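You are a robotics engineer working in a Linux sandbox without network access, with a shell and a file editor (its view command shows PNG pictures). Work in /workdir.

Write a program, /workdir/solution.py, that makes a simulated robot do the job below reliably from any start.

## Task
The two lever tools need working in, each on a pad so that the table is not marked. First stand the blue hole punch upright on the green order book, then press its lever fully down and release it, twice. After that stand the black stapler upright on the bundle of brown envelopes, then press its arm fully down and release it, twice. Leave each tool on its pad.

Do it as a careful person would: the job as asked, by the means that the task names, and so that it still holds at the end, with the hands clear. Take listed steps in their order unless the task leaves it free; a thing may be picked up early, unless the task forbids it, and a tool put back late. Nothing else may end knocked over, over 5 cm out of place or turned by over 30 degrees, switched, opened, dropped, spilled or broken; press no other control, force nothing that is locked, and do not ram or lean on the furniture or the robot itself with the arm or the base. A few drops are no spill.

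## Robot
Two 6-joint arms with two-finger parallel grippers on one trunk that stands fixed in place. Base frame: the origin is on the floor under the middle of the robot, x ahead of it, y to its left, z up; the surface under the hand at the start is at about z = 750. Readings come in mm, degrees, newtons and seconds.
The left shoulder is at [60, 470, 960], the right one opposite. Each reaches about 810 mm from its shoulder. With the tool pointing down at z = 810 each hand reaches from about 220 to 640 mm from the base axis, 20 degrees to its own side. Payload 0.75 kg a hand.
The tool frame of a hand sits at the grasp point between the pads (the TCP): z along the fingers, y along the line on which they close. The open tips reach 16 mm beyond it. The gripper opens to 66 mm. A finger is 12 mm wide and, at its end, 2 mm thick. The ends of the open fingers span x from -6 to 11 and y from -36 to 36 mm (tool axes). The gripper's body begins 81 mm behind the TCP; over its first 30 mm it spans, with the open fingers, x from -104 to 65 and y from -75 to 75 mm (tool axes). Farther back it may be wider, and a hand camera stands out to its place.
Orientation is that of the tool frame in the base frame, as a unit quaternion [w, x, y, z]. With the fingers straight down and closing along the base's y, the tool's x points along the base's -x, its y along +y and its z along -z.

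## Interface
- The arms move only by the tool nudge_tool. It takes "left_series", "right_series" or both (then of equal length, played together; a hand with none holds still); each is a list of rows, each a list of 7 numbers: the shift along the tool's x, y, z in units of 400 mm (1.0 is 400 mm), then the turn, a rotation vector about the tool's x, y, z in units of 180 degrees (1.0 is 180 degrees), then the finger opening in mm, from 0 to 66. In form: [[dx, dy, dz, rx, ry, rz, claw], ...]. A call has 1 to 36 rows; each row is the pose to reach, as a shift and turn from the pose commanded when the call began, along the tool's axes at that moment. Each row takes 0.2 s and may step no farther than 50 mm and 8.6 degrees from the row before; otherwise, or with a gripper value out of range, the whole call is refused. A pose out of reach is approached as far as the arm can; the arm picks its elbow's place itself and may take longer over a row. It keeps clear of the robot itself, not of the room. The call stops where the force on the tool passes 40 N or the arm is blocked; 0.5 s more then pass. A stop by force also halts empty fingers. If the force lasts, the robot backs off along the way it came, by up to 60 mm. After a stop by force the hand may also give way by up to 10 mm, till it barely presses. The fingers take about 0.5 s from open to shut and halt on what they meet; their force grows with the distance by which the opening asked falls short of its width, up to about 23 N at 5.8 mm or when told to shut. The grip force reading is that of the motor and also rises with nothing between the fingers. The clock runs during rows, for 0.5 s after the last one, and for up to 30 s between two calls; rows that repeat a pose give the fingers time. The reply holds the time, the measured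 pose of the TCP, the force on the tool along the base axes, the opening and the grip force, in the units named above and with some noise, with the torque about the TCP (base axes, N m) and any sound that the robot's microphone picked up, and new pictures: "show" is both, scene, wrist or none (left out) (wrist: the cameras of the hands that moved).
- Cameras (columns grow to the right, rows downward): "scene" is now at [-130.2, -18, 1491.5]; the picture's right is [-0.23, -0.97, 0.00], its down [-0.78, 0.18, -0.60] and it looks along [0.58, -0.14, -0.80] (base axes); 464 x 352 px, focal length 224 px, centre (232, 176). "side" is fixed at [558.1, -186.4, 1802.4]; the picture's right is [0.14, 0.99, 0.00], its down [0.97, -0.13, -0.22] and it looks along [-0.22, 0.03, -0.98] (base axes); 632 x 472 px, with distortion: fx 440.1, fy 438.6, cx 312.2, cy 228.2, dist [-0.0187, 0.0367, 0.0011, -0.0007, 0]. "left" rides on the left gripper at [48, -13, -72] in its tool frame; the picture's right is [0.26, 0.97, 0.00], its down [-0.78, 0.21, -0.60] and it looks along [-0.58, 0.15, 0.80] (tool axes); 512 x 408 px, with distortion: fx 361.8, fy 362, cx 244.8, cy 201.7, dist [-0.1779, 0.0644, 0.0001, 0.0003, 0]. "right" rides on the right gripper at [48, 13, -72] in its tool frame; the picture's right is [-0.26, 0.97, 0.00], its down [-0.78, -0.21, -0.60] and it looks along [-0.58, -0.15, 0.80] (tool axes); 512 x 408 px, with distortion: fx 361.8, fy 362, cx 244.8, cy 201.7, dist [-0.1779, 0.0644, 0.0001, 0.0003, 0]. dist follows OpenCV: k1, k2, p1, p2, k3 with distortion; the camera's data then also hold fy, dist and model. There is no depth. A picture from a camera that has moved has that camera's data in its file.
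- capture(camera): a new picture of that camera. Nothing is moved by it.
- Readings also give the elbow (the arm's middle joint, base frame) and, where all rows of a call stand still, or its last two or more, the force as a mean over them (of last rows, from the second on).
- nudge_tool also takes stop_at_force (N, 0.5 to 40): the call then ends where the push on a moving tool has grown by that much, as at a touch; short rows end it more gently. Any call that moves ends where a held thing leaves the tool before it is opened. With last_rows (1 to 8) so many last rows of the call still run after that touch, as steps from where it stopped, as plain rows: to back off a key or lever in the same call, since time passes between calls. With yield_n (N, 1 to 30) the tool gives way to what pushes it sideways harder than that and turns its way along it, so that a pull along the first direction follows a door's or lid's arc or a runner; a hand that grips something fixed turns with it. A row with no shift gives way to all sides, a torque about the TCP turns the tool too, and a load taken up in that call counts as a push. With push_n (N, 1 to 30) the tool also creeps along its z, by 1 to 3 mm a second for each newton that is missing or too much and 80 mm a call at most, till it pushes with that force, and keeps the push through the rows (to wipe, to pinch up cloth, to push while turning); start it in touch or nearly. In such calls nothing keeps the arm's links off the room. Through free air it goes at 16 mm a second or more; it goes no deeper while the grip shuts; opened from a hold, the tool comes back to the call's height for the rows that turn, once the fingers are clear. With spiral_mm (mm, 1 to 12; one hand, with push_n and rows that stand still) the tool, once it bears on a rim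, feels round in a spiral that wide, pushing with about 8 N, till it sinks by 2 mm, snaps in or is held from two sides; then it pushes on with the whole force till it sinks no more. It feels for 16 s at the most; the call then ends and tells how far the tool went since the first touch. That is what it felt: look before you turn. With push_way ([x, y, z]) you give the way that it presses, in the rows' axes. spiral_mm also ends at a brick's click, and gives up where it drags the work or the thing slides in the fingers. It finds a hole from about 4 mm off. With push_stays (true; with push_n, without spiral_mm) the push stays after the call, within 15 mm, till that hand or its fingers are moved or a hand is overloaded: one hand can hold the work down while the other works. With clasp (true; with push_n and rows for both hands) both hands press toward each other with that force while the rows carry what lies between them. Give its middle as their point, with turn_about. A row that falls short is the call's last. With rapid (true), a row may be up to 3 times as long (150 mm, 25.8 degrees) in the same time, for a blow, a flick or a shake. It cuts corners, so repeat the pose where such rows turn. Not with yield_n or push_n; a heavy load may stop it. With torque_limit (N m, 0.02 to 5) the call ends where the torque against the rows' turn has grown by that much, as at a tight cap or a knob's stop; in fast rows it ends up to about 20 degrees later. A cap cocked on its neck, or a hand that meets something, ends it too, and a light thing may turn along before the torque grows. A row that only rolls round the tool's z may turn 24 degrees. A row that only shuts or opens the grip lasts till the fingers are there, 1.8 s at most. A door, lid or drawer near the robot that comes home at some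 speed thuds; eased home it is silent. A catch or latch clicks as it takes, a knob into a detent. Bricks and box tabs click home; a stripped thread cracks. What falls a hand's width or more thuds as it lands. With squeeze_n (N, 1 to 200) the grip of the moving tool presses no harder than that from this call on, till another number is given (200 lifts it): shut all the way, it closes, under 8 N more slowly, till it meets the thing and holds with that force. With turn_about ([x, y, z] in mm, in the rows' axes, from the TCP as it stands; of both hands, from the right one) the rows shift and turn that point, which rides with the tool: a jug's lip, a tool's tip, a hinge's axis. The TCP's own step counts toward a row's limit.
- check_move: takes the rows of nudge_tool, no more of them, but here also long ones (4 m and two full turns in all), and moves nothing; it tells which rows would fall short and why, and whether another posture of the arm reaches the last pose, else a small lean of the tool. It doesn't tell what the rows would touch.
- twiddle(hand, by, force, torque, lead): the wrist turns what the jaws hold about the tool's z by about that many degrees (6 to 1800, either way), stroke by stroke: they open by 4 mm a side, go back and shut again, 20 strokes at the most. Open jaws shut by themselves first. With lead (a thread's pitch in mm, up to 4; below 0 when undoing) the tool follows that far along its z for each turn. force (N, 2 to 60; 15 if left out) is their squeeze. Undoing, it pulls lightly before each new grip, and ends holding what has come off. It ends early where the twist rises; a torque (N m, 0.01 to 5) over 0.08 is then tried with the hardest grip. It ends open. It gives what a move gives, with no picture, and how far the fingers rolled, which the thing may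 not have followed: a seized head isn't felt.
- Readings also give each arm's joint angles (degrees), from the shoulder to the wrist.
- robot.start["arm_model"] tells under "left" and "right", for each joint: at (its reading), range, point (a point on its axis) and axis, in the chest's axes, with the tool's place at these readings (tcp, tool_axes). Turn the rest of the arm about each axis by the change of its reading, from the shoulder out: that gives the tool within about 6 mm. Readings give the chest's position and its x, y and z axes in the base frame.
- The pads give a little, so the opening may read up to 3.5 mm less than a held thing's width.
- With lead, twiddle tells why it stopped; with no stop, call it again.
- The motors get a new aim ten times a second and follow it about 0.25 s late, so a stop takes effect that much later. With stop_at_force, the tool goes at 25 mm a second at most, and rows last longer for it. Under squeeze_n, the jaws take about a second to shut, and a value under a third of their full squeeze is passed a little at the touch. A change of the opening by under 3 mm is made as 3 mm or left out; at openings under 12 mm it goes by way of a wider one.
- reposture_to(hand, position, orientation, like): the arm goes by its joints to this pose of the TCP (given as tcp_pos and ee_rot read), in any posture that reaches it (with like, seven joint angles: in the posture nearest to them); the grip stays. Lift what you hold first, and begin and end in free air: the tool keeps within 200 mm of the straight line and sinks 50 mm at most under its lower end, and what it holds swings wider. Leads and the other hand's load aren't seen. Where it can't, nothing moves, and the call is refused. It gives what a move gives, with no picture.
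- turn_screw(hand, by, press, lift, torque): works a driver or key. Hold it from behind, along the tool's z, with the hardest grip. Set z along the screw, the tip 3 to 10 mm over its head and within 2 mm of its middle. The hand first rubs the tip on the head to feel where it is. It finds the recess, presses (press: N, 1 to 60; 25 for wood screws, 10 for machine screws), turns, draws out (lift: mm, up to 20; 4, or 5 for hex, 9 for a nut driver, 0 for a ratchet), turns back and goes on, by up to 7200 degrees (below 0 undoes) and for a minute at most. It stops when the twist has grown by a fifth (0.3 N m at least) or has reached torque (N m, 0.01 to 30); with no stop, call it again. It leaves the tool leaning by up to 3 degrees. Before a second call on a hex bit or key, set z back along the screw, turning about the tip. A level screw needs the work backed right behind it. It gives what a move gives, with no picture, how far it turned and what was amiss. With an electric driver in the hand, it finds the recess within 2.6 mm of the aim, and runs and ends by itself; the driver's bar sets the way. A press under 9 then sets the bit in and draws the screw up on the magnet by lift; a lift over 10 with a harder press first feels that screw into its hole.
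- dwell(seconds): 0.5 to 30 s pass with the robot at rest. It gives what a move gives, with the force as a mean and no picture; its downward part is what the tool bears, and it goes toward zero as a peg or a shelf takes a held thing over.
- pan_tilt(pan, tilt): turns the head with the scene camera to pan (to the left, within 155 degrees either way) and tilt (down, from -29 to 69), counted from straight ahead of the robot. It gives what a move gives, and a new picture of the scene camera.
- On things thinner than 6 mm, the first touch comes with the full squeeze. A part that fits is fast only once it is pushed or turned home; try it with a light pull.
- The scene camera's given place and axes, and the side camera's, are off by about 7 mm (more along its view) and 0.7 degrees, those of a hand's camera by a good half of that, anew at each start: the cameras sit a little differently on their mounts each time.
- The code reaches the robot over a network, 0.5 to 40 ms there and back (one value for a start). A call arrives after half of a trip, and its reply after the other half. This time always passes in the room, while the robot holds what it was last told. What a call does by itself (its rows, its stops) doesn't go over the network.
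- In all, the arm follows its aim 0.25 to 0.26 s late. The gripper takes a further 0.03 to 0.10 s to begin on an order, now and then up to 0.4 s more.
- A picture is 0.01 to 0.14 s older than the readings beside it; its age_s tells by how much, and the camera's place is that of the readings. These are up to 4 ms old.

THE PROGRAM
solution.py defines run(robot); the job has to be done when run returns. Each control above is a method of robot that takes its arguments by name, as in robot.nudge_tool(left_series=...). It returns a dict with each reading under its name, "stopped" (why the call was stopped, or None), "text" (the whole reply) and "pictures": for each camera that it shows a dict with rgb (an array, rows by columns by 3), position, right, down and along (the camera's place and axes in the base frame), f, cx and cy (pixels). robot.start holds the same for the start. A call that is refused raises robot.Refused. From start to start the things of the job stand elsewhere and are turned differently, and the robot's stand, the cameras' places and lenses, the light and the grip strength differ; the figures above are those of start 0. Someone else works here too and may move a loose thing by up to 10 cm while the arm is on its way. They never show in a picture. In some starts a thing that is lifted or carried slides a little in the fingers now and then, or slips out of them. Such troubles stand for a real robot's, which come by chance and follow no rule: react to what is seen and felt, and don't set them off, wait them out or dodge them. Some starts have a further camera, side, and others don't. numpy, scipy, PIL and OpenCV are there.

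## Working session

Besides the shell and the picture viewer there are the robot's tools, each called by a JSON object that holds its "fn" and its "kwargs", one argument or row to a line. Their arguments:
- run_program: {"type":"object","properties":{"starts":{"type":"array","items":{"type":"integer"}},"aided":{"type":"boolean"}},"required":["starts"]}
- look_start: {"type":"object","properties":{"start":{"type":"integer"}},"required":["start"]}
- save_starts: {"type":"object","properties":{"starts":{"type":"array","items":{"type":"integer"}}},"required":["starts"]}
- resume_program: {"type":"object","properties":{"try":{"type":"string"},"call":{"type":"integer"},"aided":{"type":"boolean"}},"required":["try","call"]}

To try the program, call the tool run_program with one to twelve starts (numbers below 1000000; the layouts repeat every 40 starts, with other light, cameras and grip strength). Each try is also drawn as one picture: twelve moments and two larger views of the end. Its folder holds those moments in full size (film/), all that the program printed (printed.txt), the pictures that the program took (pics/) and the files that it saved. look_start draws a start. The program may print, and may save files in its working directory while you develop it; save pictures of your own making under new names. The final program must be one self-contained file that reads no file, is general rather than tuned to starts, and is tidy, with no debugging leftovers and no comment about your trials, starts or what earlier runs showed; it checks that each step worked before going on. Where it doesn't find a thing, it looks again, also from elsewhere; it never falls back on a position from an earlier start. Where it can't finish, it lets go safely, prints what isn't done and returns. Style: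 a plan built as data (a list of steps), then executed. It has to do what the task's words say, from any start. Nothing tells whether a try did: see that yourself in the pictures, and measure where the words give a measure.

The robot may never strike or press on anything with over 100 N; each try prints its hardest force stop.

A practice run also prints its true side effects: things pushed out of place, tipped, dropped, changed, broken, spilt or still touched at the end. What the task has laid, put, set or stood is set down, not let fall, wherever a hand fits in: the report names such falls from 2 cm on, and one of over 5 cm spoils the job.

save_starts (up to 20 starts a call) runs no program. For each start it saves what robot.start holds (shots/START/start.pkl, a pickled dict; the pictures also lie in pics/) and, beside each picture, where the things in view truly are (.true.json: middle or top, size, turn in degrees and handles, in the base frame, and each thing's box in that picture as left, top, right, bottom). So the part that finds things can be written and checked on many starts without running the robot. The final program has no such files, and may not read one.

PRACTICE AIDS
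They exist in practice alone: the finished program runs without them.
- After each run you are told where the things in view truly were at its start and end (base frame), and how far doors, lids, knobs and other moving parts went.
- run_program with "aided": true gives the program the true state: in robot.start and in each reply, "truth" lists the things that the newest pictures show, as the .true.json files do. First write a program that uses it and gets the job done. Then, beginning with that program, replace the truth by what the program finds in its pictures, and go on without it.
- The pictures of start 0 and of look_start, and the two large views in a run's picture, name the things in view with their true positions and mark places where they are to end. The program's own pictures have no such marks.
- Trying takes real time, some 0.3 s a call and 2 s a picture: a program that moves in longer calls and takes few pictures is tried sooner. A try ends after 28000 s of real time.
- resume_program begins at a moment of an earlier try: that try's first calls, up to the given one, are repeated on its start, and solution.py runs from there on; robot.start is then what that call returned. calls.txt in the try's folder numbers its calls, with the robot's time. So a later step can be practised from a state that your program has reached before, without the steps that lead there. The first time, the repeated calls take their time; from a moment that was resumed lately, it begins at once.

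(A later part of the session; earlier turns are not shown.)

```bash
cd /workdir; cat src/f_motion.py; cat src/z_debug.py
```

```text
# ---------------------------------------------------------------- moving an arm

class Arm:
    """One arm. Its joints are soft, so the pose that it is told (aim) leads the one that is wanted (goal)."""

    def __init__(self, robot, side):
        self.robot, self.side = robot, side
        self.opening, self.weight = 66, 0.0
        self.offsets = np.zeros(6)      # of the joints from their readings
        self.way = np.zeros(6)          # that each joint last went, -1 to 1
        self.read(robot.start)
        self.aim, self.goal = forward(side, self.angles)[:2], self.q
        self.rest = postures(side, SHOULDERS[side] + [150, 0, 10], aimed(0, 90, 0))[0]

    def read(self, reply):
        self.tcp = np.array(reply[self.side + "_tcp_pos"], float)
        self.angles = np.delete(reply[self.side + "_joint angles"], 2) * MIRROR[self.side]
        self.width = reply[self.side + "_gripper_width"]
        self.push = reply[self.side + "_force"][2]
        self.force = np.linalg.norm(reply[self.side + "_force"])
        self.thud = "thud" in str(reply.get("heard"))
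        if reply["stopped"]:
            self.aim, self.goal = forward(self.side, self.angles)[:2], self.q
            raise Setback(reply["stopped"])

    def correct(self, offsets):
        self.goal, self.offsets = self.goal + offsets - self.offsets, offsets

    def call(self, control, **arguments):
        try:
            return getattr(self.robot, control)(**arguments)
        except self.robot.Refused as refusal:
            self.goal = self.q
            raise Setback(str(refusal)) from None

    @property
    def q(self):
        return self.angles + self.offsets

    @property
    def p(self):
        return self.tcp + forward(self.side, self.q)[0] - forward(self.side, self.angles)[0]

    @property
    def R(self):
        return forward(self.side, self.q)[1]

    @property
    def target(self):
        return forward(self.side, self.goal)[0]

    @property
    def miss(self):
        return self.p - self.target

    def at_rest(self):
        return (np.abs(self.q - self.rest) < [5, 5, 5, 12, 12, 12]).all()

    def lead(self, q):
        """Make a posture the goal; gives the angles that the joints have to be told for it."""
        self.way = np.clip(self.way + (q - self.goal) / 0.1, -1, 1)
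        self.goal = q
        return q - self.offsets + trailing(self.side, q, self.way, self.weight)

    def glide(self, ps, Rs, openings=None):
        """Go through closely spaced tool poses."""
        path = follow(self.side, np.array(ps), np.array(Rs), self.goal)
        aims = [(*self.aim, self.opening)]
        for q, opening in zip(path, [self.opening] * len(path) if openings is None else openings):
            p, R, _, _ = forward(self.side, self.lead(q))
            aims += [(*pose, opening) for pose in zip(*straight(*aims[-1][:2], p, R, 32, 6.5))]
        for first in range(1, len(aims), 30):
            p0, R0 = self.aim
            part = aims[first:first + 30]
            rows = [[*map(float, R0.T @ (p - p0) / 400), *map(float, to_rotvec(R0.T @ R) / math.pi), float(opening)]
                    for p, R, opening in part]
            reply = self.call("nudge_tool", **{self.side + "_series": rows + rows[-1:]})
            self.aim, self.opening = part[-1][:2], part[-1][2]
            self.read(reply)

    def move(self, p, R=None, step=20):
        """Go straight to a tool pose."""
        p0, R0, _, _ = forward(self.side, self.goal)
        self.glide(*straight(p0, R0, p, R0 if R is None else R, step, 5))

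    def shift(self, by, step=20):
        self.move(self.target + by, step=step)

    def grip(self, opening):
        if opening != self.opening:
            p, R, _, _ = forward(self.side, self.goal)
            self.glide([p] * 3, [R] * 3, [opening] * 3)

    def creep(self, p, step):
        """Go straight to a point in short legs, and stop if something holds the hand back."""
        start, R, _, _ = forward(self.side, self.goal)
        for point in straight(start, R, p, R, step, 5)[0]:
            self.move(point)
            print("      creep", self.miss.round(1))
            if max(self.miss[2], self.miss @ unit(start - p)) > 5:
                raise Setback("the fingers met something on their way")

    def lower(self, lowest):
        """Go down in small steps till something bears the hand's load, or to the lowest height."""
        while self.target[2] > lowest - 10:
            self.shift(-3 * UP)
            print("      down", self.p[2], self.miss.round(1), self.push)
            if self.miss[2] > 6:
                break

    def release(self, by):
        """Open the fingers gradually, while the hand shifts by so much."""
        self.goal, self.weight = self.q, 0.0
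        p, R, _, _ = forward(self.side, self.q)
        count = 6 + int(np.linalg.norm(by) / 6)
        self.glide(np.linspace(p, p + by, count), [R] * count, np.linspace(self.width + 4, min(self.width + 45, 66), count))

    def withdraw(self):
        """Leave a thing: upward if the fingers are at its sides, else back along them."""
        self.shift(RUN_UP * (UP if abs(self.R[2, 1]) < 0.25 else -self.R[:, 2]), step=14)

    def back_off(self, room):
        """Draw the fingers well back, as far as room and reach allow, lest they hook a thing that has been moved."""
        p, R, _, _ = forward(self.side, self.goal)
        way = p - np.outer(np.arange(15, 91, 15), R[:, 2])
        turned = np.broadcast_to(R, (len(way), 3, 3))
        joints = follow(self.side, way, turned, self.goal)
        clearance = room.clearance(carried(PALM, way, turned))
        free = (clearance >= min(8, room.clearance(carried(PALM, p, R)))) & (strain(joints) < np.inf)
        count = np.cumprod(free & (np.abs(np.diff(joints, axis=0, prepend=[self.goal])).max(1) < 25)).sum()
        if count:
            self.glide(way[:count], turned[:count])

    def push_home(self, top, stroke, force):
        """Push a lever from its top along its stroke till it stays put under the force.

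        Gives how far down it went, and whether it was heard to come home.
        """
        self.move(top + 14 * UP, step=10)
        yielding, full = give(self.side, self.goal), -stroke[2]
        touch, push, home, free, record = self.p[2], 0, False, [], []
        lowest = top[2] - full - 14
        for depth in np.arange(-11, full + 120, 3):
            aside = np.clip((touch - self.p[2]) / full, 0, 1) * stroke - max(push, 0) * yielding
            self.move(top + np.r_[aside[:2], -depth])
            push, height = self.miss[2] / yielding[2], self.p[2]
            print("      press", (self.p - top).round(1), self.miss.round(1), self.push, round(push, 1), round(self.force))
            record.append((push, height))
            free += [self.miss[2]] * (len(free) < 3)
            home = home or self.thud
            if self.miss[2] < min(np.median(free), 1) + 1.7:
                touch = height
            stays = push > force and all(was - height < 1.5 for less, was in record if less > push - 5)
            if stays or push > 1.5 * force or self.force > 35 or height < lowest:
                break
        print("   pressed", round(touch - self.p[2], 1), round(self.p[2] - top[2], 1), round(push, 1), self.push, round(self.force), home)
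        return touch - self.p[2], home and self.p[2] > lowest

    def swing(self, q):
        """Go by the joints to a posture, in legs that stay close to the straight line."""
        path = np.linspace(self.q, q, 13)
        p = forward(self.side, path)[0]
        stray = np.linalg.norm(p - np.linspace(p[0], p[-1], len(p)), axis=1).max()
        if stray > 140 or p[:, 2].min() < min(p[0, 2], p[-1, 2]) - 30:
            self.swing(path[6])
            return self.swing(q)
        told = np.clip(self.lead(q), JOINT_LOW - 1, JOINT_HIGH + 1)
        p, R, _, _ = forward(self.side, told)
        *xyz, w = map(float, Rotation.from_matrix(R).as_quat())
        reply = self.call("reposture_to", hand=self.side, position=[float(v) for v in p], orientation=[w, *xyz],
                          like=[float(angle) for angle in np.insert(told * MIRROR[self.side], 2, 0)])
        self.aim = (p, R)
        self.read(reply)

    def travel(self, q, room):
        """Take the empty hand to a posture by a free way."""
        last = self.q
        for posture in plan_travel(self.side, room, self.q, q):
            if np.abs(posture - last).max() > 0.01:
                self.swing(posture)
            last = posture

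    def view(self, scene):
        self.read(self.robot.dwell(seconds=0.5))
        picture = self.robot.capture(camera=self.side)["pictures"][self.side]
        return View(picture, partial(scene.camera, self.side, picture, self.angles), self)


# ---- development recorder
import pickle as _pickle, traceback as _tb, builtins as _b, time as _time
np.set_printoptions(suppress=True, linewidth=200, legacy='1.25')
_run = run
_lines = []
def print(*a):
    s = ' '.join(str(x) for x in a)
    _lines.append(s)
    if not s.startswith(('   ', 'done')): _b.print(s[:200])
class _Rec:
    def __init__(s, robot):
        s._r = robot; s.Refused = robot.Refused; s.start = robot.start; s.log = [('start', {}, robot.start)]
    def __getattr__(s, name):
        def call(**kw):
            try: rep = getattr(s._r, name)(**kw)
            except s.Refused as e:
                s.log.append((name, kw, str(e))); print('   REFUSED', name, e); raise
            s.log.append((name, kw, rep))
            heard = [l for l in rep['text'].split('\n') if l.startswith('heard')]
            if heard or rep['stopped']: print('   !! call', len(s.log) - 1, name, rep.get('clock'), heard, rep['stopped'] or '')
            if rep.get('pictures'):
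                print('   PIC call', len(s.log) - 1, rep.get('clock', ''), list(rep['pictures']), ' | '.join('%s %s %d t%s' % (t['name'][:4], ','.join('%d' % v for v in t['centre']), t['yaw'], t.get('tilt')) for t in rep.get('truth') or [] if t['name'] in [x.name for x in THINGS]))
            return rep
        return call
def run(robot):
    rec = _Rec(robot); t = _time.process_time()
    try: _run(rec)
    except Exception: print('CRASH'); _lines.append(_tb.format_exc()); _b.print(_tb.format_exc()[-500:])
    finally:
        _pickle.dump(rec.log, open('log.pkl', 'wb'))
        _lines.append('cpu %.0f' % (_time.process_time() - t))
        open('debug.txt', 'w').write('\n'.join(_lines) + '\n')
```

```bash
cd /workdir; cat src/g_job.py
```

```text
# ---------------------------------------------------------------- the job

WORK_AREA = lattice((300, 520, 740), (-550, -330, -110, 110, 330, 550), (TABLE_Z,))
SURE = {PUNCH: 0.48, STAPLER: 0.48, BOOK: 0.5, ENVELOPES: 0.4}      # least match in a view of the whole table
SURE_CLOSE_UP = 0.4


class Job:
    def __init__(self, robot):
        self.robot = robot
        self.arms = {side: Arm(robot, side) for side in SIDES}
        self.arm = self.arms["right"]       # the one that moved last
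        self.hold = None                    # what that one holds, and how
        self.penalties = Counter()          # for the holds that went wrong
        self.scene = Scene()
        self.poses = self.scene.poses
        self.acquainted = set()             # hands, with the things that they have looked at from above
        self.refuted = []                   # things, with places where they weren't found again or reached
        self.poor_lines = []                # things, with places and lines of sight in which they weren't made out
        self.settled = set()                # the tools seen from close by to stand on their pads
        self.checked = set()                # those of them that were seen so since the last survey
        self.clutter = np.full(Room.SHAPE, 100 / Room.CLUTTER_HEIGHT)

    # ------------------------------------------------------------ knowing the room

    def room(self, side, without=None):
        """The room for one arm, with the other at rest."""
        other = self.arms[SIDES[side == "left"]]
        solids = [thing.solid(pose) for thing, pose in self.poses.items() if thing is not without]
        return Room(self.clutter, solids + arm_bulk(other.side, other.rest))

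    def rooms(self, without):
        return {side: self.room(side, without) for side in SIDES}

    def head_view(self, pan=0, tilt=45):
        picture = self.robot.pan_tilt(pan=pan, tilt=tilt)["pictures"]["scene"]
        view = View(picture, partial(self.scene.camera, "scene", picture))
        for arm in self.arms.values():
            for solid in arm_bulk(arm.side, arm.q):
                view.hide(solid)
        return view

    def overviews(self):
        """Pictures of the table from more and more places, and whether each is the plain one from the head."""
        self.rest()
        yield self.head_view(), True
        for arm in self.arms.values():
            arm.swing(arm.rest + [math.copysign(60, SHOULDERS[arm.side][1]), -15, 0, 0, 0, 0])
        for pan, tilt in ((25, 52), (-25, 52), (0, 36)):
            yield self.head_view(pan, tilt), False
        for (side, arm), x, y in itertools.product(self.arms.items(), (330, 560), (420, 140)):
            spot = np.array([x, math.copysign(y, SHOULDERS[side][1]), TABLE_Z])
            station = plan_look(side, self.room(side), spot, 380, arm.rest)
            if station.cost < np.inf:
                self.go(side, station.q)
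                arm.grip(66)
                yield arm.view(self.scene), False

    def take_in(self, view, thing, sighting):
        """Accept a sighting: it tells where the thing is, and a little about the robot."""
        view.hide_thing(thing, sighting)
        view.known.add(thing)
        self.scene.learn(thing, sighting)
        view.camera = view.find_camera()
        for side, arm in self.arms.items():
            arm.correct(self.scene.joint_offsets(side))

    def trust(self, thing, sighting):
        """A sighting counts for less in a place that has been refuted."""
        return sighting.match - 0.2 * sum(other is thing and math.dist(sighting.pose[:2], place[:2]) < 45
                                          for other, place in self.refuted)

    def refute(self, thing, why):
        """The setback for a thing that may not be where it seemed to be."""
        self.refuted.append((thing, self.poses[thing]))
        return Setback(why)

    def survey(self):
        """Find the four things and the clutter. A doubtful sighting is taken only if no view gives a sure one."""
        found, doubtful = {}, []
        for view, plain in self.overviews():
            for thing in (thing for thing in THINGS if thing not in found):
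                best = max(search(view, thing, WORK_AREA, 112, tries=12), key=partial(self.trust, thing))
                print("   survey", thing.name, best.pose.round(), round(best.match, 2), round(best.seen, 2))
                if self.trust(thing, best) > SURE[thing]:
                    found[thing] = best
                    self.take_in(view, thing, best)
                elif best.match > SURE[thing] - 0.1:
                    doubtful.append((thing, best))
            if plain:
                uv = view.project(Room.cells())
                other = (sample(view.wood, uv) < 0.5) & (sample(view.clear, uv) > 0)
                self.clutter = cv2.morphologyEx(other.astype(np.uint8), cv2.MORPH_OPEN, np.ones((4, 4), np.uint8))
            if len(found) == len(THINGS):
                break
        for thing in (thing for thing in THINGS if thing not in found):
            sightings = [sighting for other, sighting in doubtful if other is thing]
            found[thing] = max(sightings, key=partial(self.trust, thing), default=None)
            self.scene.assume(thing, found[thing].pose if sightings else None)
        for tool in TOOLS:
            if found[tool.thing] and found[tool.pad]:
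                self.raise_onto_pad(tool, found[tool.thing].camera.eye)
        self.checked.clear()

    def raise_onto_pad(self, tool, eye):
        """A tool that was taken to stand on the table may be on its pad, a little nearer along the line of sight."""
        pose, pad_pose = self.poses[tool.thing], self.poses[tool.pad]
        x, y, _ = raised = origin(pose) + (eye - origin(pose)) * tool.pad.size[2] / (eye[2] - TABLE_Z)
        if (np.abs((raised - origin(pad_pose)) @ about(2, pad_pose[2]))[:2] < np.array(tool.pad.size[:2]) / 2).all():
            self.scene.assume(tool.thing, np.array([x, y, pose[2], TABLE_Z + tool.pad.size[2]]))

    def need(self, *things):
        missing = [thing.name for thing in things if thing not in self.poses]
        if missing:
            raise Setback("can't find the " + " or the ".join(missing))

    def go(self, side, q):
        """Take one arm to a posture, with the other at rest."""
        for arm in self.arms.values():
            if arm.side != side and not arm.at_rest():
                arm.travel(arm.rest, self.room(arm.side))
        self.arm = self.arms[side]
        self.arm.travel(q, self.room(side))

    def sight(self, view, thing):
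        """Look for a thing in a hand's view, around where it should be; true if it is found."""
        pose = self.poses[thing]
        crosswise = abs(unit(origin(pose) - view.camera.eye) @ about(2, pose[2])[:, 1])
        loyalty = 0.08 + 0.2 * thing.slender * ramp(crosswise, 0.25, 0.05)      # to the way that it was seen to face
        for radius, least in ((40, SURE_CLOSE_UP + 0.1), (128, SURE_CLOSE_UP)):
            sightings = search(view, thing, [origin(pose)], radius, tries=4) + [fit(view, thing, pose)]
            best = max(sightings, key=lambda s: s.match + loyalty * (abs(wrap(s.pose[2] - pose[2], thing.symmetry)) < 30))
            print("   look", thing.name, best.pose.round(), round(best.match, 2), [round(o.match, 2) for o in sightings], round(best.seen, 2))
            if best.match > least - 0.12 * same_place(best.pose, pose, 12):
                self.take_in(view, thing, best)
                return True
        return False

    def glance(self, view):
        """Take in the other things that happen to be well seen in their places."""
        for thing in (thing for thing in THINGS if thing in self.poses and thing not in view.known):
            ray = origin(self.poses[thing]) - view.camera.eye
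            if np.linalg.norm(ray) < 600 and unit(ray)[2] < -0.55 and unit(ray) @ view.camera.axes[:, 2] > 0.75:
                sighting = fit(view, thing, self.poses[thing])
                print("   glance", thing.name, sighting.pose.round(), round(sighting.match, 2), round(sighting.seen, 2))
                if sighting.match > SURE_CLOSE_UP + 0.1 and same_place(sighting.pose, self.poses[thing], 20):
                    self.take_in(view, thing, sighting)

    def shun(self, view, thing):
        """Keep later looks at the thing in this place away from the view's line of sight."""
        self.poor_lines.append((thing, self.poses[thing], unit(origin(self.poses[thing]) - view.camera.eye)))

    def locate(self, side, thing, distance, near, across=False):
        """Sight a thing with a hand's camera, from a second side if need be; gives the view in which it is found."""
        pose = self.poses[thing]
        target, length = origin(pose) + 0.4 * thing.size[2] * UP, pose[2] if across and thing.slender else None
        for _ in range(2):
            avoid = [line for other, place, line in self.poor_lines if other is thing and same_place(place, pose, 25)]
            station = plan_look(side, self.room(side), target, distance, near, length, avoid)
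            if station.cost == np.inf:
                break
            self.go(side, station.q)
            self.arm.grip(66)
            view = self.arm.view(self.scene)
            if self.sight(view, thing):
                self.glance(view)
                return view
            self.shun(view, thing)
        raise self.refute(thing, "the %s isn't seen where it was" % thing.name)

    def get_acquainted(self, side, thing, distance, near):
        """Have a hand look at a thing from above, once: that confirms the thing and tells how the arm is off."""
        if (side, thing) not in self.acquainted:
            self.locate(side, thing, distance, near, across=True)
            self.acquainted.add((side, thing))

    # ------------------------------------------------------------ standing a tool on its pad

    def stand(self, tool):
        """Bring the tool onto its pad, and see from close by that it stands well there."""
        self.need(tool.thing, tool.pad)
        for _ in range(4):
            if self.poses[tool.thing][3] > TABLE_Z and (tool in self.checked or self.inspect(tool)):
                return
            carry = self.carry_over(self.pick_up(tool))
            self.put_down()
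            self.scene.assume(tool.thing, carry.goal)
        raise Setback("the %s doesn't get onto the %s" % (tool.thing.name, tool.pad.name))

    def choose_carry(self, tool, favourite=None):
        rooms, penalties = self.rooms(without=tool.thing), self.penalties.copy()
        penalties[favourite] -= 1
        carry = plan_carry(tool, self.poses[tool.thing], pad_goals(tool, self.poses[tool.pad]), rooms, penalties)
        if carry is None or carry.cost > 4:
            detour = plan_stopover(tool, self.poses, rooms, penalties)
            if detour and (carry is None or detour.cost < carry.cost):
                return detour
        if carry is None:
            raise self.refute(tool.thing, "no way found to carry the " + tool.thing.name)
        return carry

    def prepare(self, tool, favourite):
        """Plan the carry, and sight the pad and the tool with the hand that is to do it."""
        thing = tool.thing
        carry = self.choose_carry(tool, favourite)
        for _ in range(4):
            hold = carry.hold
            if self.poses[thing][3] == TABLE_Z:
                if carry.goal[3] > TABLE_Z:
                    self.get_acquainted(hold.side, tool.pad, 280, carry.joints[-1])
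                self.get_acquainted(hold.side, thing, 320, self.arms[hold.side].rest)
            before = self.poses[thing]
            self.locate(hold.side, thing, 225, carry.q)
            carry = self.choose_carry(tool, hold)
            print("   plan", carry.hold.side, round(carry.hold.grip.heading), round(carry.hold.grip.pitch), round(carry.hold.grip.roll), carry.goal.round(), round(carry.cost, 1), carry.q.round(), carry.joints[-1].round(), "z", (carried(carry.hold.load, carry.p, carry.R)[..., 2].min(-1) - 750)[::3].round())
            if carry.hold.side == hold.side and same_place(before, self.poses[thing], 25):
                break
        return carry

    def pick_up(self, tool):
        """Grip the tool and lift it; gives the carry that is to follow."""
        thing, hold, doubted = tool.thing, None, None
        for _ in range(4):
            carry = self.prepare(tool, hold)
            hold, pose = carry.hold, self.poses[thing]
            if self.close_in(carry, sure=doubted is not None and same_place(doubted, pose, 15)):
                break
            doubted = pose
        else:
            raise Setback("the %s doesn't stay in its place" % thing.name)
        arm = self.arm
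        self.settled.discard(tool)
        self.checked.discard(tool)
        self.penalties[hold] += 1
        self.scene.assume(thing, self.poses[thing])
        p, R = hold.grip.on(self.poses[thing])
        arm.move(p - 36 * R[:, 2], R)
        arm.creep(p, step=5)
        arm.grip(0)
        print("   closed", arm.width, arm.miss.round(1))
        if not tool.held_width[0] < arm.width < 45:
            raise Setback("the fingers missed the " + thing.name)
        self.hold, arm.weight = hold, tool.weight
        if draw_out(thing, pose):
            arm.shift(8 * UP, step=8)
            arm.shift([draw_out(thing, pose), 0, 0], step=10)
        arm.move(carry.p[0], carry.R[0], step=10)
        print("   lifted", arm.width, arm.miss.round(1))
        self.check_hold()
        return carry

    def close_in(self, carry, sure):
        """Bring the fingers just short of the tool. Unless its place is sure, stop if it isn't seen there."""
        hold, thing = carry.hold, carry.hold.tool.thing
        pose = self.poses[thing]
        p, R = hold.grip.on(pose)
        way = p - np.outer((0, RUN_UP / 2, RUN_UP), R[:, 2])
        self.go(hold.side, follow(hold.side, way, np.array([R] * 3), carry.q)[-1])
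        self.arm.grip(hold.tool.opening)
        self.arm.creep(p - 42 * R[:, 2], step=8)
        view = self.arm.view(self.scene)
        sighting = fit(view, thing, pose)
        print("   close", 42, (sighting.pose - pose)[:3].round(), round(sighting.match, 2), round(sighting.seen, 2))
        least = (0.37 if same_place(sighting.pose, pose, 7) else 0.6) * np.clip(sighting.seen, 0.4, 0.6)
        if sighting.match > least and same_place(sighting.pose, pose, 15):
            self.take_in(view, thing, sighting)
            return True
        if not sure:
            self.arm.move(way[-1])
            self.arm.back_off(self.room(hold.side))
        return sure

    def check_hold(self):
        tool = self.hold.tool
        if not tool.held_width[0] < self.arm.width < tool.held_width[1]:
            raise Setback("the %s isn't properly in the fingers" % tool.thing.name)

    def carry_over(self, carry):
        """Take the held tool over its goal, following the pad if that has been moved; gives the carry as it ended."""
        arm, hold = self.arm, carry.hold
        halt = (np.linalg.norm(carry.p[:, :2] - carry.p[-1, :2], axis=1) > 170).sum()
        for leg in filter(len, np.split(np.arange(len(carry.p)), [halt])):
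            arm.glide(carry.p[leg], carry.R[leg])
            print("   carried", arm.width, arm.miss.round(1))
            self.check_hold()
            if carry.goal[3] > TABLE_Z and self.pad_has_moved():
                room = self.room(arm.side, without=hold.tool.thing)
                ends = landings(hold, room, pad_goals(hold.tool, self.poses[hold.tool.pad]))
                onward = cheapest_carry([(hold, arm.q, carry.states[leg[-1]], end) for end in ends], {arm.side: room})
                if onward is None:
                    raise Setback("the %s has moved out of this hand's reach" % hold.tool.pad.name)
                return self.carry_over(onward)
        self.penalties[hold] -= 1
        return carry

    def pad_has_moved(self):
        """Look at the pad past the held tool, and take up its new place if it has one."""
        pad, pose = self.hold.tool.pad, self.poses[self.hold.tool.pad]
        view = self.head_view()
        view.hide(np.vstack([carried(self.hold.load * 1.15, self.arm.p + rise * UP, self.arm.R) for rise in (0, 35)]))
        old, new = fit(view, pad, pose), search(view, pad, [origin(pose)], 120)[0]
        print("   pad", (new.pose - pose).round(), round(old.match, 2), round(new.match, 2), round(new.seen, 2))
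        if new.match < SURE[pad] or same_place(new.pose, pose, 28):
            return False
        if same_place(old.pose, pose, 28) and old.match > 0.8 * new.match:
            return False
        self.scene.assume(pad, new.pose)
        return True

    def put_down(self):
        """Lower the held tool till it is borne, open the fingers as it settles flat, and take the hand away."""
        arm, hold = self.arm, self.hold
        arm.lower(TABLE_Z + hold.grip.point[2] - 15)
        print("   set", arm.p.round(1), arm.miss.round(1), arm.push, arm.width)
        self.hold = None
        arm.release(hold.settling(arm.R))
        arm.withdraw()

    def stands_well(self, tool):
        pose, pad_pose, lenience = self.poses[tool.thing], self.poses[tool.pad], 8 * (tool in self.settled)
        margin, off = pad_margin(tool, pose, pad_pose) + lenience, math.dist(pose[:2], pad_pose[:2]) - lenience
        return (margin > 2 and off < 36) or (margin > -6 and off < 15)

    def inspect(self, tool):
        """Sight the tool and its pad from close by; true if it stands well on the pad."""
        thing = tool.thing
        view = self.locate(self.arm.side, thing, 320, self.arm.q, across=True)
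        if tool.pad not in view.known and not self.sight(view, tool.pad):
            self.shun(view, thing)
            raise Setback("the %s isn't seen under the %s" % (tool.pad.name, thing.name))
        print("   inspect", self.poses[tool.pad].round(), 0, 0, "margin", round(pad_margin(tool, self.poses[thing], self.poses[tool.pad])), "off", (self.poses[thing] - self.poses[tool.pad]).round())
        if self.stands_well(tool):
            self.settled.add(tool)
            self.checked.add(tool)
        return tool in self.checked

    # ------------------------------------------------------------ working a lever

    def press(self, tool):
        """Press the lever down to its stop and let it come back up."""
        self.stand(tool)
        thing = tool.thing
        rooms = self.rooms(without=thing)
        station = min((plan_press(tool, self.poses[thing], side, rooms[side], arm.q) for side, arm in self.arms.items()),
                      key=lambda option: option.cost + 1.5 * (option.side != self.arm.side))
        if station.cost < np.inf:
            self.locate(station.side, thing, 210, station.q)
            if not self.stands_well(tool):
                raise Setback("the %s has moved on its pad" % thing.name)
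            station = plan_press(tool, self.poses[thing], station.side, rooms[station.side], station.q)
        if station.cost == np.inf:
            raise Setback("the lever of the %s is out of reach" % thing.name)
        way = station.p + np.outer((0, 20, 40), UP)
        self.go(station.side, follow(station.side, way, np.array([station.R] * 3), station.q)[-1])
        self.arm.grip(tool.press_opening)
        stroke = about(2, self.poses[thing][2]) @ tool.stroke
        travel, home = self.arm.push_home(station.p, stroke, tool.press_force)
        self.arm.move(way[-1], step=12)
        if not (home or 0.5 < travel / -stroke[2] < 1.7):
            raise Setback("the lever of the %s went %d mm, not %d" % (thing.name, travel, -stroke[2]))

    # ------------------------------------------------------------ ending

    def rest(self):
        """Take both hands clear of the table."""
        for arm in sorted(self.arms.values(), key=lambda a: a is not self.arm):
            if not arm.at_rest():
                arm.travel(arm.rest, self.room(arm.side))

    def confirm(self):
        """With the hands clear, see that both tools are still on their pads."""
        self.survey()
        for tool in TOOLS:
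            self.need(tool.thing, tool.pad)
            if pad_margin(tool, self.poses[tool.thing], self.poses[tool.pad]) < -8:
                self.stand(tool)
        self.rest()

    def get_clear(self):
        """Put down whatever is held, and take the hand away from what it may touch."""
        arm = self.arm
        for _ in range(3):
            try:
                if self.hold and arm.width > 3:
                    return self.put_down()
                self.hold, arm.weight = None, 0
                if arm.opening == 0 and arm.width > 3:
                    arm.release(np.zeros(3))
                if self.poses and carried(FINGERS, arm.p, arm.R)[:, 2].min() < TABLE_Z + 100:
                    arm.withdraw()
                    arm.back_off(self.room(arm.side))
                return
            except Setback as setback:
                print("setback (getting clear):", setback)


PLAN = [
    ("find the tools and the pads", Job.survey),
    ("stand the hole punch on the order book", Job.stand, PUNCH_TOOL),
    ("press the hole punch a first time", Job.press, PUNCH_TOOL),
    ("press the hole punch a second time", Job.press, PUNCH_TOOL),
    ("stand the stapler on the envelopes", Job.stand, STAPLER_TOOL),
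    ("press the stapler a first time", Job.press, STAPLER_TOOL),
    ("press the stapler a second time", Job.press, STAPLER_TOOL),
    ("see that each tool is left on its pad", Job.confirm),
]


def attempt(job, what, action, *arguments, tries=6):
    """Do one step; after a setback, get clear, look over the table anew and try again."""
    for done in range(tries):
        try:
            if done and action is not Job.rest:
                job.survey()
            action(job, *arguments)
            return True
        except Setback as setback:
            print("setback (%s): %s" % (what, setback))
            job.get_clear()
    return False


def run(robot):
    job = Job(robot)
    for number, step in enumerate(PLAN):
        if not attempt(job, *step):
            attempt(job, "take the hands clear", Job.rest, tries=2)
            print("not done:", "; ".join(what for what, *_ in PLAN[number:]))
            return
        print("done:", step[0])
```

{"fn": "run_program", "kwargs": {
  "starts": [1089,1097,1099,1082,1090,1106,1107,1109,1110,1111,1112,1113],
  "aided": true
}}

```text
start 1089: the program ran to its end; ended at 361 s after 294 calls; force stops 0; side effects: none; picture: runs/023_start1089/film.png
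truly, at the start (base frame, mm): hole punch middle [414.0, -353.0, 769.0], turned -165.0 degrees; order book middle [687.0, -240.0, 756.0], turned 92.0 degrees; hole punch lever middle [411.0, -343.0, 808.0], turned to -0.0 degrees (shut 0.0, open 16.0); stapler middle [334.0, 187.0, 766.0], turned 12.0 degrees; bundle of envelopes middle [565.0, -63.0, 757.0], turned -1.0 degrees; stapler arm middle [335.0, 187.0, 791.0], turned to -0.0 degrees (shut 0.0, open 9.0); wave pouch middle [672.0, -430.0, 759.0], its own corners [[555.0, -360.0, 762.0], [559.0, -506.0, 766.0], [602.0, -527.0, 762.0], [856.0, -417.0, 762.0]], 96% lying open
truly, at the end (base frame, mm): hole punch middle [695.0, -244.0, 782.0], turned -88.0 degrees; order book middle [688.0, -240.0, 756.0], turned 92.0 degrees; hole punch lever middle [684.0, -245.0, 821.0], turned to -0.0 degrees (shut 0.0, open 16.0); stapler middle [567.0, -63.0, 780.0], turned 178.0 degrees; bundle of envelopes middle [565.0, -63.0, 757.0], turned -1.0 degrees; stapler arm middle [565.0, -63.0, 805.0], turned to -0.0 degrees (shut 0.0, open 9.0)
truly, parts that move: hole punch lever turns from 0 (shut) to 16 (open) degrees: -0 at the start, -0 to 16 on the way, -0 at the end; stapler arm turns from 0 (shut) to 9 (open) degrees: -0 at the start, -0 to 9 on the way, -0 at the end

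start 1097: the program ran to its end; ended at 243 s after 210 calls; force stops 0; side effects: none; picture: runs/023_start1097/film.png
truly, at the start (base frame, mm): hole punch middle [455.0, 151.0, 769.0], turned 97.0 degrees; order book middle [660.0, 332.0, 756.0], turned 150.0 degrees; hole punch lever middle [466.0, 153.0, 808.0], turned to -0.0 degrees (shut 0.0, open 16.0); stapler middle [246.0, 387.0, 766.0], turned 169.0 degrees; bundle of envelopes middle [406.0, 496.0, 757.0], turned 54.0 degrees; stapler arm middle [245.0, 387.0, 791.0], turned to -0.0 degrees (shut 0.0, open 9.0); owl pouch middle [315.0, 687.0, 759.0], its own corners [[180.0, 665.0, 759.0], [278.0, 558.0, 769.0], [318.0, 564.0, 750.0], [446.0, 814.0, 762.0]], 97% lying open; toothbrush middle [534.0, 611.0, 758.0], turned 115.0 degrees; tag cord middle [557.0, 618.0, 751.0]; tag cord middle [587.0, 492.0, 753.0]; tag cord middle [587.0, 475.0, 751.0]; tag cord middle [590.0, 573.0, 758.0]; tag cord middle [596.0, 533.0, 752.0]; tag cord middle [600.0, 505.0, 754.0]; tag cord middle [602.0, 505.0, 752.0]; tag cord middle [604.0, 522.0, 755.0]
truly, at the end (base frame, mm): hole punch middle [670.0, 337.0, 782.0], turned 151.0 degrees; order book middle [662.0, 332.0, 756.0], turned 150.0 degrees; hole punch lever middle [675.0, 346.0, 821.0], turned to -0.0 degrees (shut 0.0, open 16.0); stapler middle [405.0, 492.0, 780.0], turned -126.0 degrees; bundle of envelopes middle [406.0, 496.0, 757.0], turned 54.0 degrees; stapler arm middle [404.0, 491.0, 805.0], turned to -0.0 degrees (shut 0.0, open 9.0); owl pouch middle [315.0, 687.0, 759.0], its own corners [[180.0, 665.0, 759.0], [278.0, 558.0, 769.0], [318.0, 564.0, 750.0], [446.0, 814.0, 762.0]], 97% lying open; toothbrush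 middle [534.0, 611.0, 758.0], turned 115.0 degrees; tag cord middle [587.0, 492.0, 753.0]; tag cord middle [587.0, 475.0, 751.0]; tag cord middle [557.0, 618.0, 751.0]; tag cord middle [590.0, 573.0, 758.0]; tag cord middle [600.0, 505.0, 754.0]; tag cord middle [596.0, 533.0, 752.0]; tag cord middle [602.0, 505.0, 752.0]
truly, parts that move: hole punch lever turns from 0 (shut) to 16 (open) degrees: -0 at the start, -0 to 16 on the way, -0 at the end; stapler arm turns from 0 (shut) to 9 (open) degrees: -0 at the start, -0 to 9 on the way, -0 at the end

start 1099: the program ran to its end; ended at 273 s after 233 calls; force stops 0; side effects: none; picture: runs/023_start1099/film.png
truly, at the start (base frame, mm): hole punch middle [287.0, -74.0, 769.0], turned 97.0 degrees; order book middle [515.0, -97.0, 756.0], turned -97.0 degrees; hole punch lever middle [297.0, -73.0, 808.0], turned to -0.0 degrees (shut 0.0, open 16.0); stapler middle [265.0, 246.0, 766.0], turned 106.0 degrees; bundle of envelopes middle [499.0, 136.0, 757.0], turned 143.0 degrees; stapler arm middle [265.0, 247.0, 791.0], turned to -0.0 degrees (shut 0.0, open 9.0)
truly, at the end (base frame, mm): hole punch middle [510.0, -100.0, 782.0], turned 176.0 degrees; order book middle [515.0, -97.0, 756.0], turned -97.0 degrees; hole punch lever middle [511.0, -90.0, 821.0], turned to -0.0 degrees (shut 0.0, open 16.0); stapler middle [495.0, 139.0, 780.0], turned 143.0 degrees; bundle of envelopes middle [497.0, 137.0, 757.0], turned 143.0 degrees; stapler arm middle [493.0, 140.0, 805.0], turned to -0.0 degrees (shut 0.0, open 9.0)
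truly, parts that move: hole punch lever turns from 0 (shut) to 16 (open) degrees: -0 at the start, -0 to 16 on the way, -0 at the end; stapler arm turns from 0 (shut) to 9 (open) degrees: -0 at the start, -0 to 9 on the way, -0 at the end

start 1082: the program ran to its end; ended at 254 s after 212 calls; force stops 0; side effects: none; picture: runs/023_start1082/film.png
truly, at the start (base frame, mm): hole punch middle [421.0, -212.0, 769.0], turned -25.0 degrees; order book middle [647.0, -204.0, 756.0], turned 176.0 degrees; hole punch lever middle [417.0, -221.0, 808.0], turned to -0.0 degrees (shut 0.0, open 16.0); stapler middle [381.0, 222.0, 766.0], turned -72.0 degrees; bundle of envelopes middle [570.0, 44.0, 757.0], turned 75.0 degrees; stapler arm middle [381.0, 221.0, 791.0], turned to -0.0 degrees (shut 0.0, open 9.0)
truly, at the end (base frame, mm): hole punch middle [644.0, -203.0, 782.0], turned -94.0 degrees; order book middle [648.0, -203.0, 756.0], turned 176.0 degrees; hole punch lever middle [634.0, -202.0, 821.0], turned to -0.0 degrees (shut 0.0, open 16.0); stapler middle [578.0, 42.0, 780.0], turned -76.0 degrees; bundle of envelopes middle [572.0, 42.0, 757.0], turned 75.0 degrees; stapler arm middle [578.0, 41.0, 805.0], turned to -0.0 degrees (shut 0.0, open 9.0)
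truly, parts that move: hole punch lever turns from 0 (shut) to 16 (open) degrees: -0 at the start, -0 to 16 on the way, -0 at the end; stapler arm turns from 0 (shut) to 9 (open) degrees: -0 at the start, -0 to 9 on the way, -0 at the end

start 1090: the program ran to its end; ended at 326 s after 262 calls; force stops 0; side effects: none; picture: runs/023_start1090/film.png
truly, at the start (base frame, mm): hole punch middle [275.0, -412.0, 769.0], turned 65.0 degrees; order book middle [568.0, -251.0, 756.0], turned 77.0 degrees; hole punch lever middle [284.0, -416.0, 808.0], turned to -0.0 degrees (shut 0.0, open 16.0); stapler middle [396.0, 170.0, 766.0], turned -17.0 degrees; bundle of envelopes middle [582.0, 16.0, 757.0], turned 80.0 degrees; stapler arm middle [397.0, 170.0, 791.0], turned to -0.0 degrees (shut 0.0, open 9.0); wave pouch middle [622.0, -481.0, 759.0], its own corners [[505.0, -410.0, 762.0], [509.0, -556.0, 766.0], [552.0, -577.0, 762.0], [806.0, -468.0, 762.0]], 96% lying open
truly, at the end (base frame, mm): hole punch middle [569.0, -248.0, 782.0], turned -13.0 degrees; order book middle [569.0, -251.0, 756.0], turned 77.0 degrees; hole punch lever middle [567.0, -258.0, 821.0], turned to -0.0 degrees (shut 0.0, open 16.0); stapler middle [587.0, 8.0, 780.0], turned -115.0 degrees; bundle of envelopes middle [582.0, 16.0, 757.0], turned 80.0 degrees; stapler arm middle [586.0, 7.0, 805.0], turned to -0.0 degrees (shut 0.0, open 9.0)
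truly, parts that move: hole punch lever turns from 0 (shut) to 16 (open) degrees: -0 at the start, -0 to 16 on the way, -0 at the end; stapler arm turns from 0 (shut) to 9 (open) degrees: -0 at the start, -0 to 9 on the way, -0 at the end

start 1106: the program ran to its end; ended at 258 s after 215 calls; force stops 0; side effects: none; picture: runs/023_start1106/film.png
truly, at the start (base frame, mm): hole punch middle [308.0, -174.0, 769.0], turned 113.0 degrees; order book middle [518.0, -189.0, 756.0], turned -93.0 degrees; hole punch lever middle [318.0, -170.0, 808.0], turned to -0.0 degrees (shut 0.0, open 16.0); stapler middle [279.0, 75.0, 766.0], turned 107.0 degrees; bundle of envelopes middle [408.0, 95.0, 757.0], turned 97.0 degrees; stapler arm middle [279.0, 76.0, 791.0], turned to -0.0 degrees (shut 0.0, open 9.0); wave pouch middle [622.0, -430.0, 759.0], its own corners [[505.0, -360.0, 762.0], [509.0, -506.0, 766.0], [552.0, -527.0, 762.0], [806.0, -417.0, 762.0]], 96% lying open
truly, at the end (base frame, mm): hole punch middle [518.0, -193.0, 782.0], turned -21.0 degrees; order book middle [519.0, -188.0, 756.0], turned -93.0 degrees; hole punch lever middle [514.0, -203.0, 821.0], turned to -0.0 degrees (shut 0.0, open 16.0); stapler middle [411.0, 94.0, 780.0], turned 98.0 degrees; bundle of envelopes middle [409.0, 94.0, 757.0], turned 97.0 degrees; stapler arm middle [411.0, 96.0, 805.0], turned to -0.0 degrees (shut 0.0, open 9.0)
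truly, parts that move: hole punch lever turns from 0 (shut) to 16 (open) degrees: -0 at the start, -0 to 16 on the way, -0 at the end; stapler arm turns from 0 (shut) to 9 (open) degrees: -0 at the start, -0 to 9 on the way, -0 at the end

start 1107: the program ran to its end; ended at 634 s after 233 calls; force stops 0; side effects: hole punch tipped; picture: runs/023_start1107/film.png
truly, at the start (base frame, mm): hole punch middle [319.0, -130.0, 769.0], turned 31.0 degrees; order book middle [551.0, -222.0, 756.0], turned -79.0 degrees; hole punch lever middle [324.0, -139.0, 808.0], turned to -0.0 degrees (shut 0.0, open 16.0); stapler middle [294.0, 101.0, 766.0], turned -33.0 degrees; bundle of envelopes middle [590.0, 82.0, 757.0], turned -90.0 degrees; stapler arm middle [295.0, 100.0, 791.0], turned to -0.0 degrees (shut 0.0, open 9.0); wave pouch middle [622.0, -431.0, 759.0], its own corners [[505.0, -360.0, 762.0], [509.0, -506.0, 766.0], [552.0, -527.0, 762.0], [806.0, -418.0, 762.0]], 96% lying open
truly, at the end (base frame, mm): hole punch middle [280.0, -83.0, 787.0], turned 36.0 degrees; order book middle [551.0, -222.0, 756.0], turned -79.0 degrees; hole punch lever middle [264.0, -61.0, 757.0], turned to -0.0 degrees (shut 0.0, open 16.0); stapler middle [294.0, 101.0, 766.0], turned -33.0 degrees; bundle of envelopes middle [590.0, 82.0, 757.0], turned -90.0 degrees; stapler arm middle [295.0, 100.0, 791.0], turned to -0.0 degrees (shut 0.0, open 9.0)
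truly, parts that move: hole punch lever turns from 0 (shut) to 16 (open) degrees: -0 at the start, -0 to -0 on the way, -0 at the end; stapler arm turns from 0 (shut) to 9 (open) degrees: -0 at the start, -0 to -0 on the way, -0 at the end
setback (stand the hole punch on the order book): stopped in row 9 (right hand): the held thing left the tool; the commanded pose is now the measured one
setback (stand the hole punch on the order book): can't find the hole punch
setback (stand the hole punch on the order book): can't find the hole punch
setback (stand the hole punch on the order book): can't find the hole punch
setback (stand the hole punch on the order book): can't find the hole punch
setback (stand the hole punch on the order book): can't find the hole punch
not done: stand the hole punch on the order book; press the hole punch a first time; press the hole punch a second time; stand the stapler on the envelopes; press the stapler a first time; press the s

start 1109: the program ran to its end; ended at 837 s after 434 calls; force stops 0; side effects: none; picture: runs/023_start1109/film.png
truly, at the start (base frame, mm): hole punch middle [341.0, -265.0, 769.0], turned -43.0 degrees; order book middle [530.0, -218.0, 756.0], turned -10.0 degrees; hole punch lever middle [334.0, -273.0, 808.0], turned to -0.0 degrees (shut 0.0, open 16.0); stapler middle [388.0, 112.0, 766.0], turned 60.0 degrees; bundle of envelopes middle [626.0, 83.0, 757.0], turned -56.0 degrees; stapler arm middle [389.0, 113.0, 791.0], turned to -0.0 degrees (shut 0.0, open 9.0); wave pouch middle [672.0, -431.0, 759.0], its own corners [[555.0, -360.0, 762.0], [559.0, -506.0, 766.0], [602.0, -527.0, 762.0], [856.0, -418.0, 762.0]], 96% lying open
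truly, at the end (base frame, mm): hole punch middle [526.0, -216.0, 782.0], turned -94.0 degrees; order book middle [531.0, -218.0, 756.0], turned -10.0 degrees; hole punch lever middle [516.0, -215.0, 821.0], turned to -0.0 degrees (shut 0.0, open 16.0); stapler middle [623.0, 80.0, 780.0], turned 123.0 degrees; bundle of envelopes middle [625.0, 83.0, 757.0], turned -56.0 degrees; stapler arm middle [622.0, 81.0, 805.0], turned to -0.0 degrees (shut 0.0, open 9.0)
truly, parts that move: hole punch lever turns from 0 (shut) to 16 (open) degrees: -0 at the start, -0 to 16 on the way, -0 at the end; stapler arm turns from 0 (shut) to 9 (open) degrees: -0 at the start, -0 to 9 on the way, -0 at the end
setback (see that each tool is left on its pad): no way found to carry the stapler
setback (see that each tool is left on its pad): no way found to carry the stapler
setback (see that each tool is left on its pad): the stapler isn't seen where it was
setback (see that each tool is left on its pad): the stapler isn't seen where it was
setback (see that each tool is left on its pad): no way found to carry the stapler
setback (see that each tool is left on its pad): the stapler isn't seen where it was
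not done: see that each tool is left on its pad

start 1110: the program ran to its end; ended at 300 s after 245 calls; force stops 0; side effects: none; picture: runs/023_start1110/film.png
truly, at the start (base frame, mm): hole punch middle [324.0, -166.0, 769.0], turned -164.0 degrees; order book middle [608.0, -151.0, 756.0], turned 14.0 degrees; hole punch lever middle [321.0, -156.0, 808.0], turned to -0.0 degrees (shut 0.0, open 16.0); stapler middle [361.0, 218.0, 766.0], turned 47.0 degrees; bundle of envelopes middle [559.0, 142.0, 757.0], turned 6.0 degrees; stapler arm middle [362.0, 219.0, 791.0], turned to -0.0 degrees (shut 0.0, open 9.0)
truly, at the end (base frame, mm): hole punch middle [610.0, -151.0, 782.0], turned -77.0 degrees; order book middle [609.0, -151.0, 756.0], turned 14.0 degrees; hole punch lever middle [600.0, -154.0, 821.0], turned to -0.0 degrees (shut 0.0, open 16.0); stapler middle [569.0, 133.0, 780.0], turned 7.0 degrees; bundle of envelopes middle [566.0, 138.0, 757.0], turned 7.0 degrees; stapler arm middle [570.0, 133.0, 805.0], turned to -0.0 degrees (shut 0.0, open 9.0)
truly, parts that move: hole punch lever turns from 0 (shut) to 16 (open) degrees: -0 at the start, -0 to 16 on the way, -0 at the end; stapler arm turns from 0 (shut) to 9 (open) degrees: -0 at the start, -0 to 9 on the way, -0 at the end
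setback (press the stapler a first time): the lever of the stapler went 3 mm, not 14

start 1111: the program ran to its end; ended at 324 s after 268 calls; force stops 0; side effects: none; picture: runs/023_start1111/film.png
truly, at the start (base frame, mm): hole punch middle [349.0, -170.0, 769.0], turned -149.0 degrees; order book middle [667.0, -176.0, 756.0], turned 85.0 degrees; hole punch lever middle [344.0, -161.0, 808.0], turned to -0.0 degrees (shut 0.0, open 16.0); stapler middle [315.0, 146.0, 766.0], turned -104.0 degrees; bundle of envelopes middle [609.0, 80.0, 757.0], turned -39.0 degrees; stapler arm middle [315.0, 145.0, 791.0], turned to -0.0 degrees (shut 0.0, open 9.0); wave pouch middle [672.0, -380.0, 759.0], its own corners [[555.0, -310.0, 762.0], [559.0, -456.0, 766.0], [602.0, -477.0, 762.0], [856.0, -367.0, 762.0]], 96% lying open
truly, at the end (base frame, mm): hole punch middle [659.0, -174.0, 782.0], turned -97.0 degrees; order book middle [667.0, -176.0, 756.0], turned 85.0 degrees; hole punch lever middle [649.0, -172.0, 821.0], turned to -0.0 degrees (shut 0.0, open 16.0); stapler middle [602.0, 75.0, 780.0], turned -39.0 degrees; bundle of envelopes middle [613.0, 77.0, 757.0], turned -39.0 degrees; stapler arm middle [604.0, 75.0, 805.0], turned to -0.0 degrees (shut 0.0, open 9.0)
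truly, parts that move: hole punch lever turns from 0 (shut) to 16 (open) degrees: -0 at the start, -0 to 16 on the way, -0 at the end; stapler arm turns from 0 (shut) to 9 (open) degrees: -0 at the start, -0 to 9 on the way, -0 at the end
setback (stand the hole punch on the order book): the fingers met something on their way

start 1112: the program ran to its end; ended at 246 s after 204 calls; force stops 0; side effects: none; picture: runs/023_start1112/film.png
truly, at the start (base frame, mm): hole punch middle [269.0, -97.0, 769.0], turned 101.0 degrees; order book middle [593.0, -65.0, 756.0], turned 176.0 degrees; hole punch lever middle [279.0, -95.0, 808.0], turned to -0.0 degrees (shut 0.0, open 16.0); stapler middle [268.0, 150.0, 766.0], turned 114.0 degrees; bundle of envelopes middle [586.0, 170.0, 757.0], turned -6.0 degrees; stapler arm middle [267.0, 151.0, 791.0], turned to -0.0 degrees (shut 0.0, open 9.0)
truly, at the end (base frame, mm): hole punch middle [587.0, -64.0, 782.0], turned -5.0 degrees; order book middle [594.0, -64.0, 756.0], turned 176.0 degrees; hole punch lever middle [586.0, -74.0, 821.0], turned to -0.0 degrees (shut 0.0, open 16.0); stapler middle [590.0, 167.0, 780.0], turned -5.0 degrees; bundle of envelopes middle [590.0, 169.0, 757.0], turned -6.0 degrees; stapler arm middle [592.0, 167.0, 805.0], turned to -0.0 degrees (shut 0.0, open 9.0)
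truly, parts that move: hole punch lever turns from 0 (shut) to 16 (open) degrees: -0 at the start, -0 to 16 on the way, -0 at the end; stapler arm turns from 0 (shut) to 9 (open) degrees: -0 at the start, -0 to 9 on the way, -0 at the end

start 1113: the program ran to its end; ended at 265 s after 226 calls; force stops 0; side effects: none; picture: runs/023_start1113/film.png
truly, at the start (base frame, mm): hole punch middle [393.0, -231.0, 769.0], turned -163.0 degrees; order book middle [607.0, -203.0, 756.0], turned 65.0 degrees; hole punch lever middle [390.0, -221.0, 808.0], turned to -0.0 degrees (shut 0.0, open 16.0); stapler middle [395.0, 189.0, 766.0], turned -86.0 degrees; bundle of envelopes middle [595.0, 83.0, 757.0], turned -68.0 degrees; stapler arm middle [395.0, 188.0, 791.0], turned to -0.0 degrees (shut 0.0, open 9.0)
truly, at the end (base frame, mm): hole punch middle [607.0, -192.0, 782.0], turned -115.0 degrees; order book middle [608.0, -203.0, 756.0], turned 65.0 degrees; hole punch lever middle [597.0, -187.0, 821.0], turned to -0.0 degrees (shut 0.0, open 16.0); stapler middle [601.0, 76.0, 780.0], turned -60.0 degrees; bundle of envelopes middle [599.0, 80.0, 757.0], turned -68.0 degrees; stapler arm middle [602.0, 75.0, 805.0], turned to -0.0 degrees (shut 0.0, open 9.0)
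truly, parts that move: hole punch lever turns from 0 (shut) to 16 (open) degrees: -0 at the start, -0 to 16 on the way, -0 at the end; stapler arm turns from 0 (shut) to 9 (open) degrees: -0 at the start, -0 to 9 on the way, -0 at the end
```

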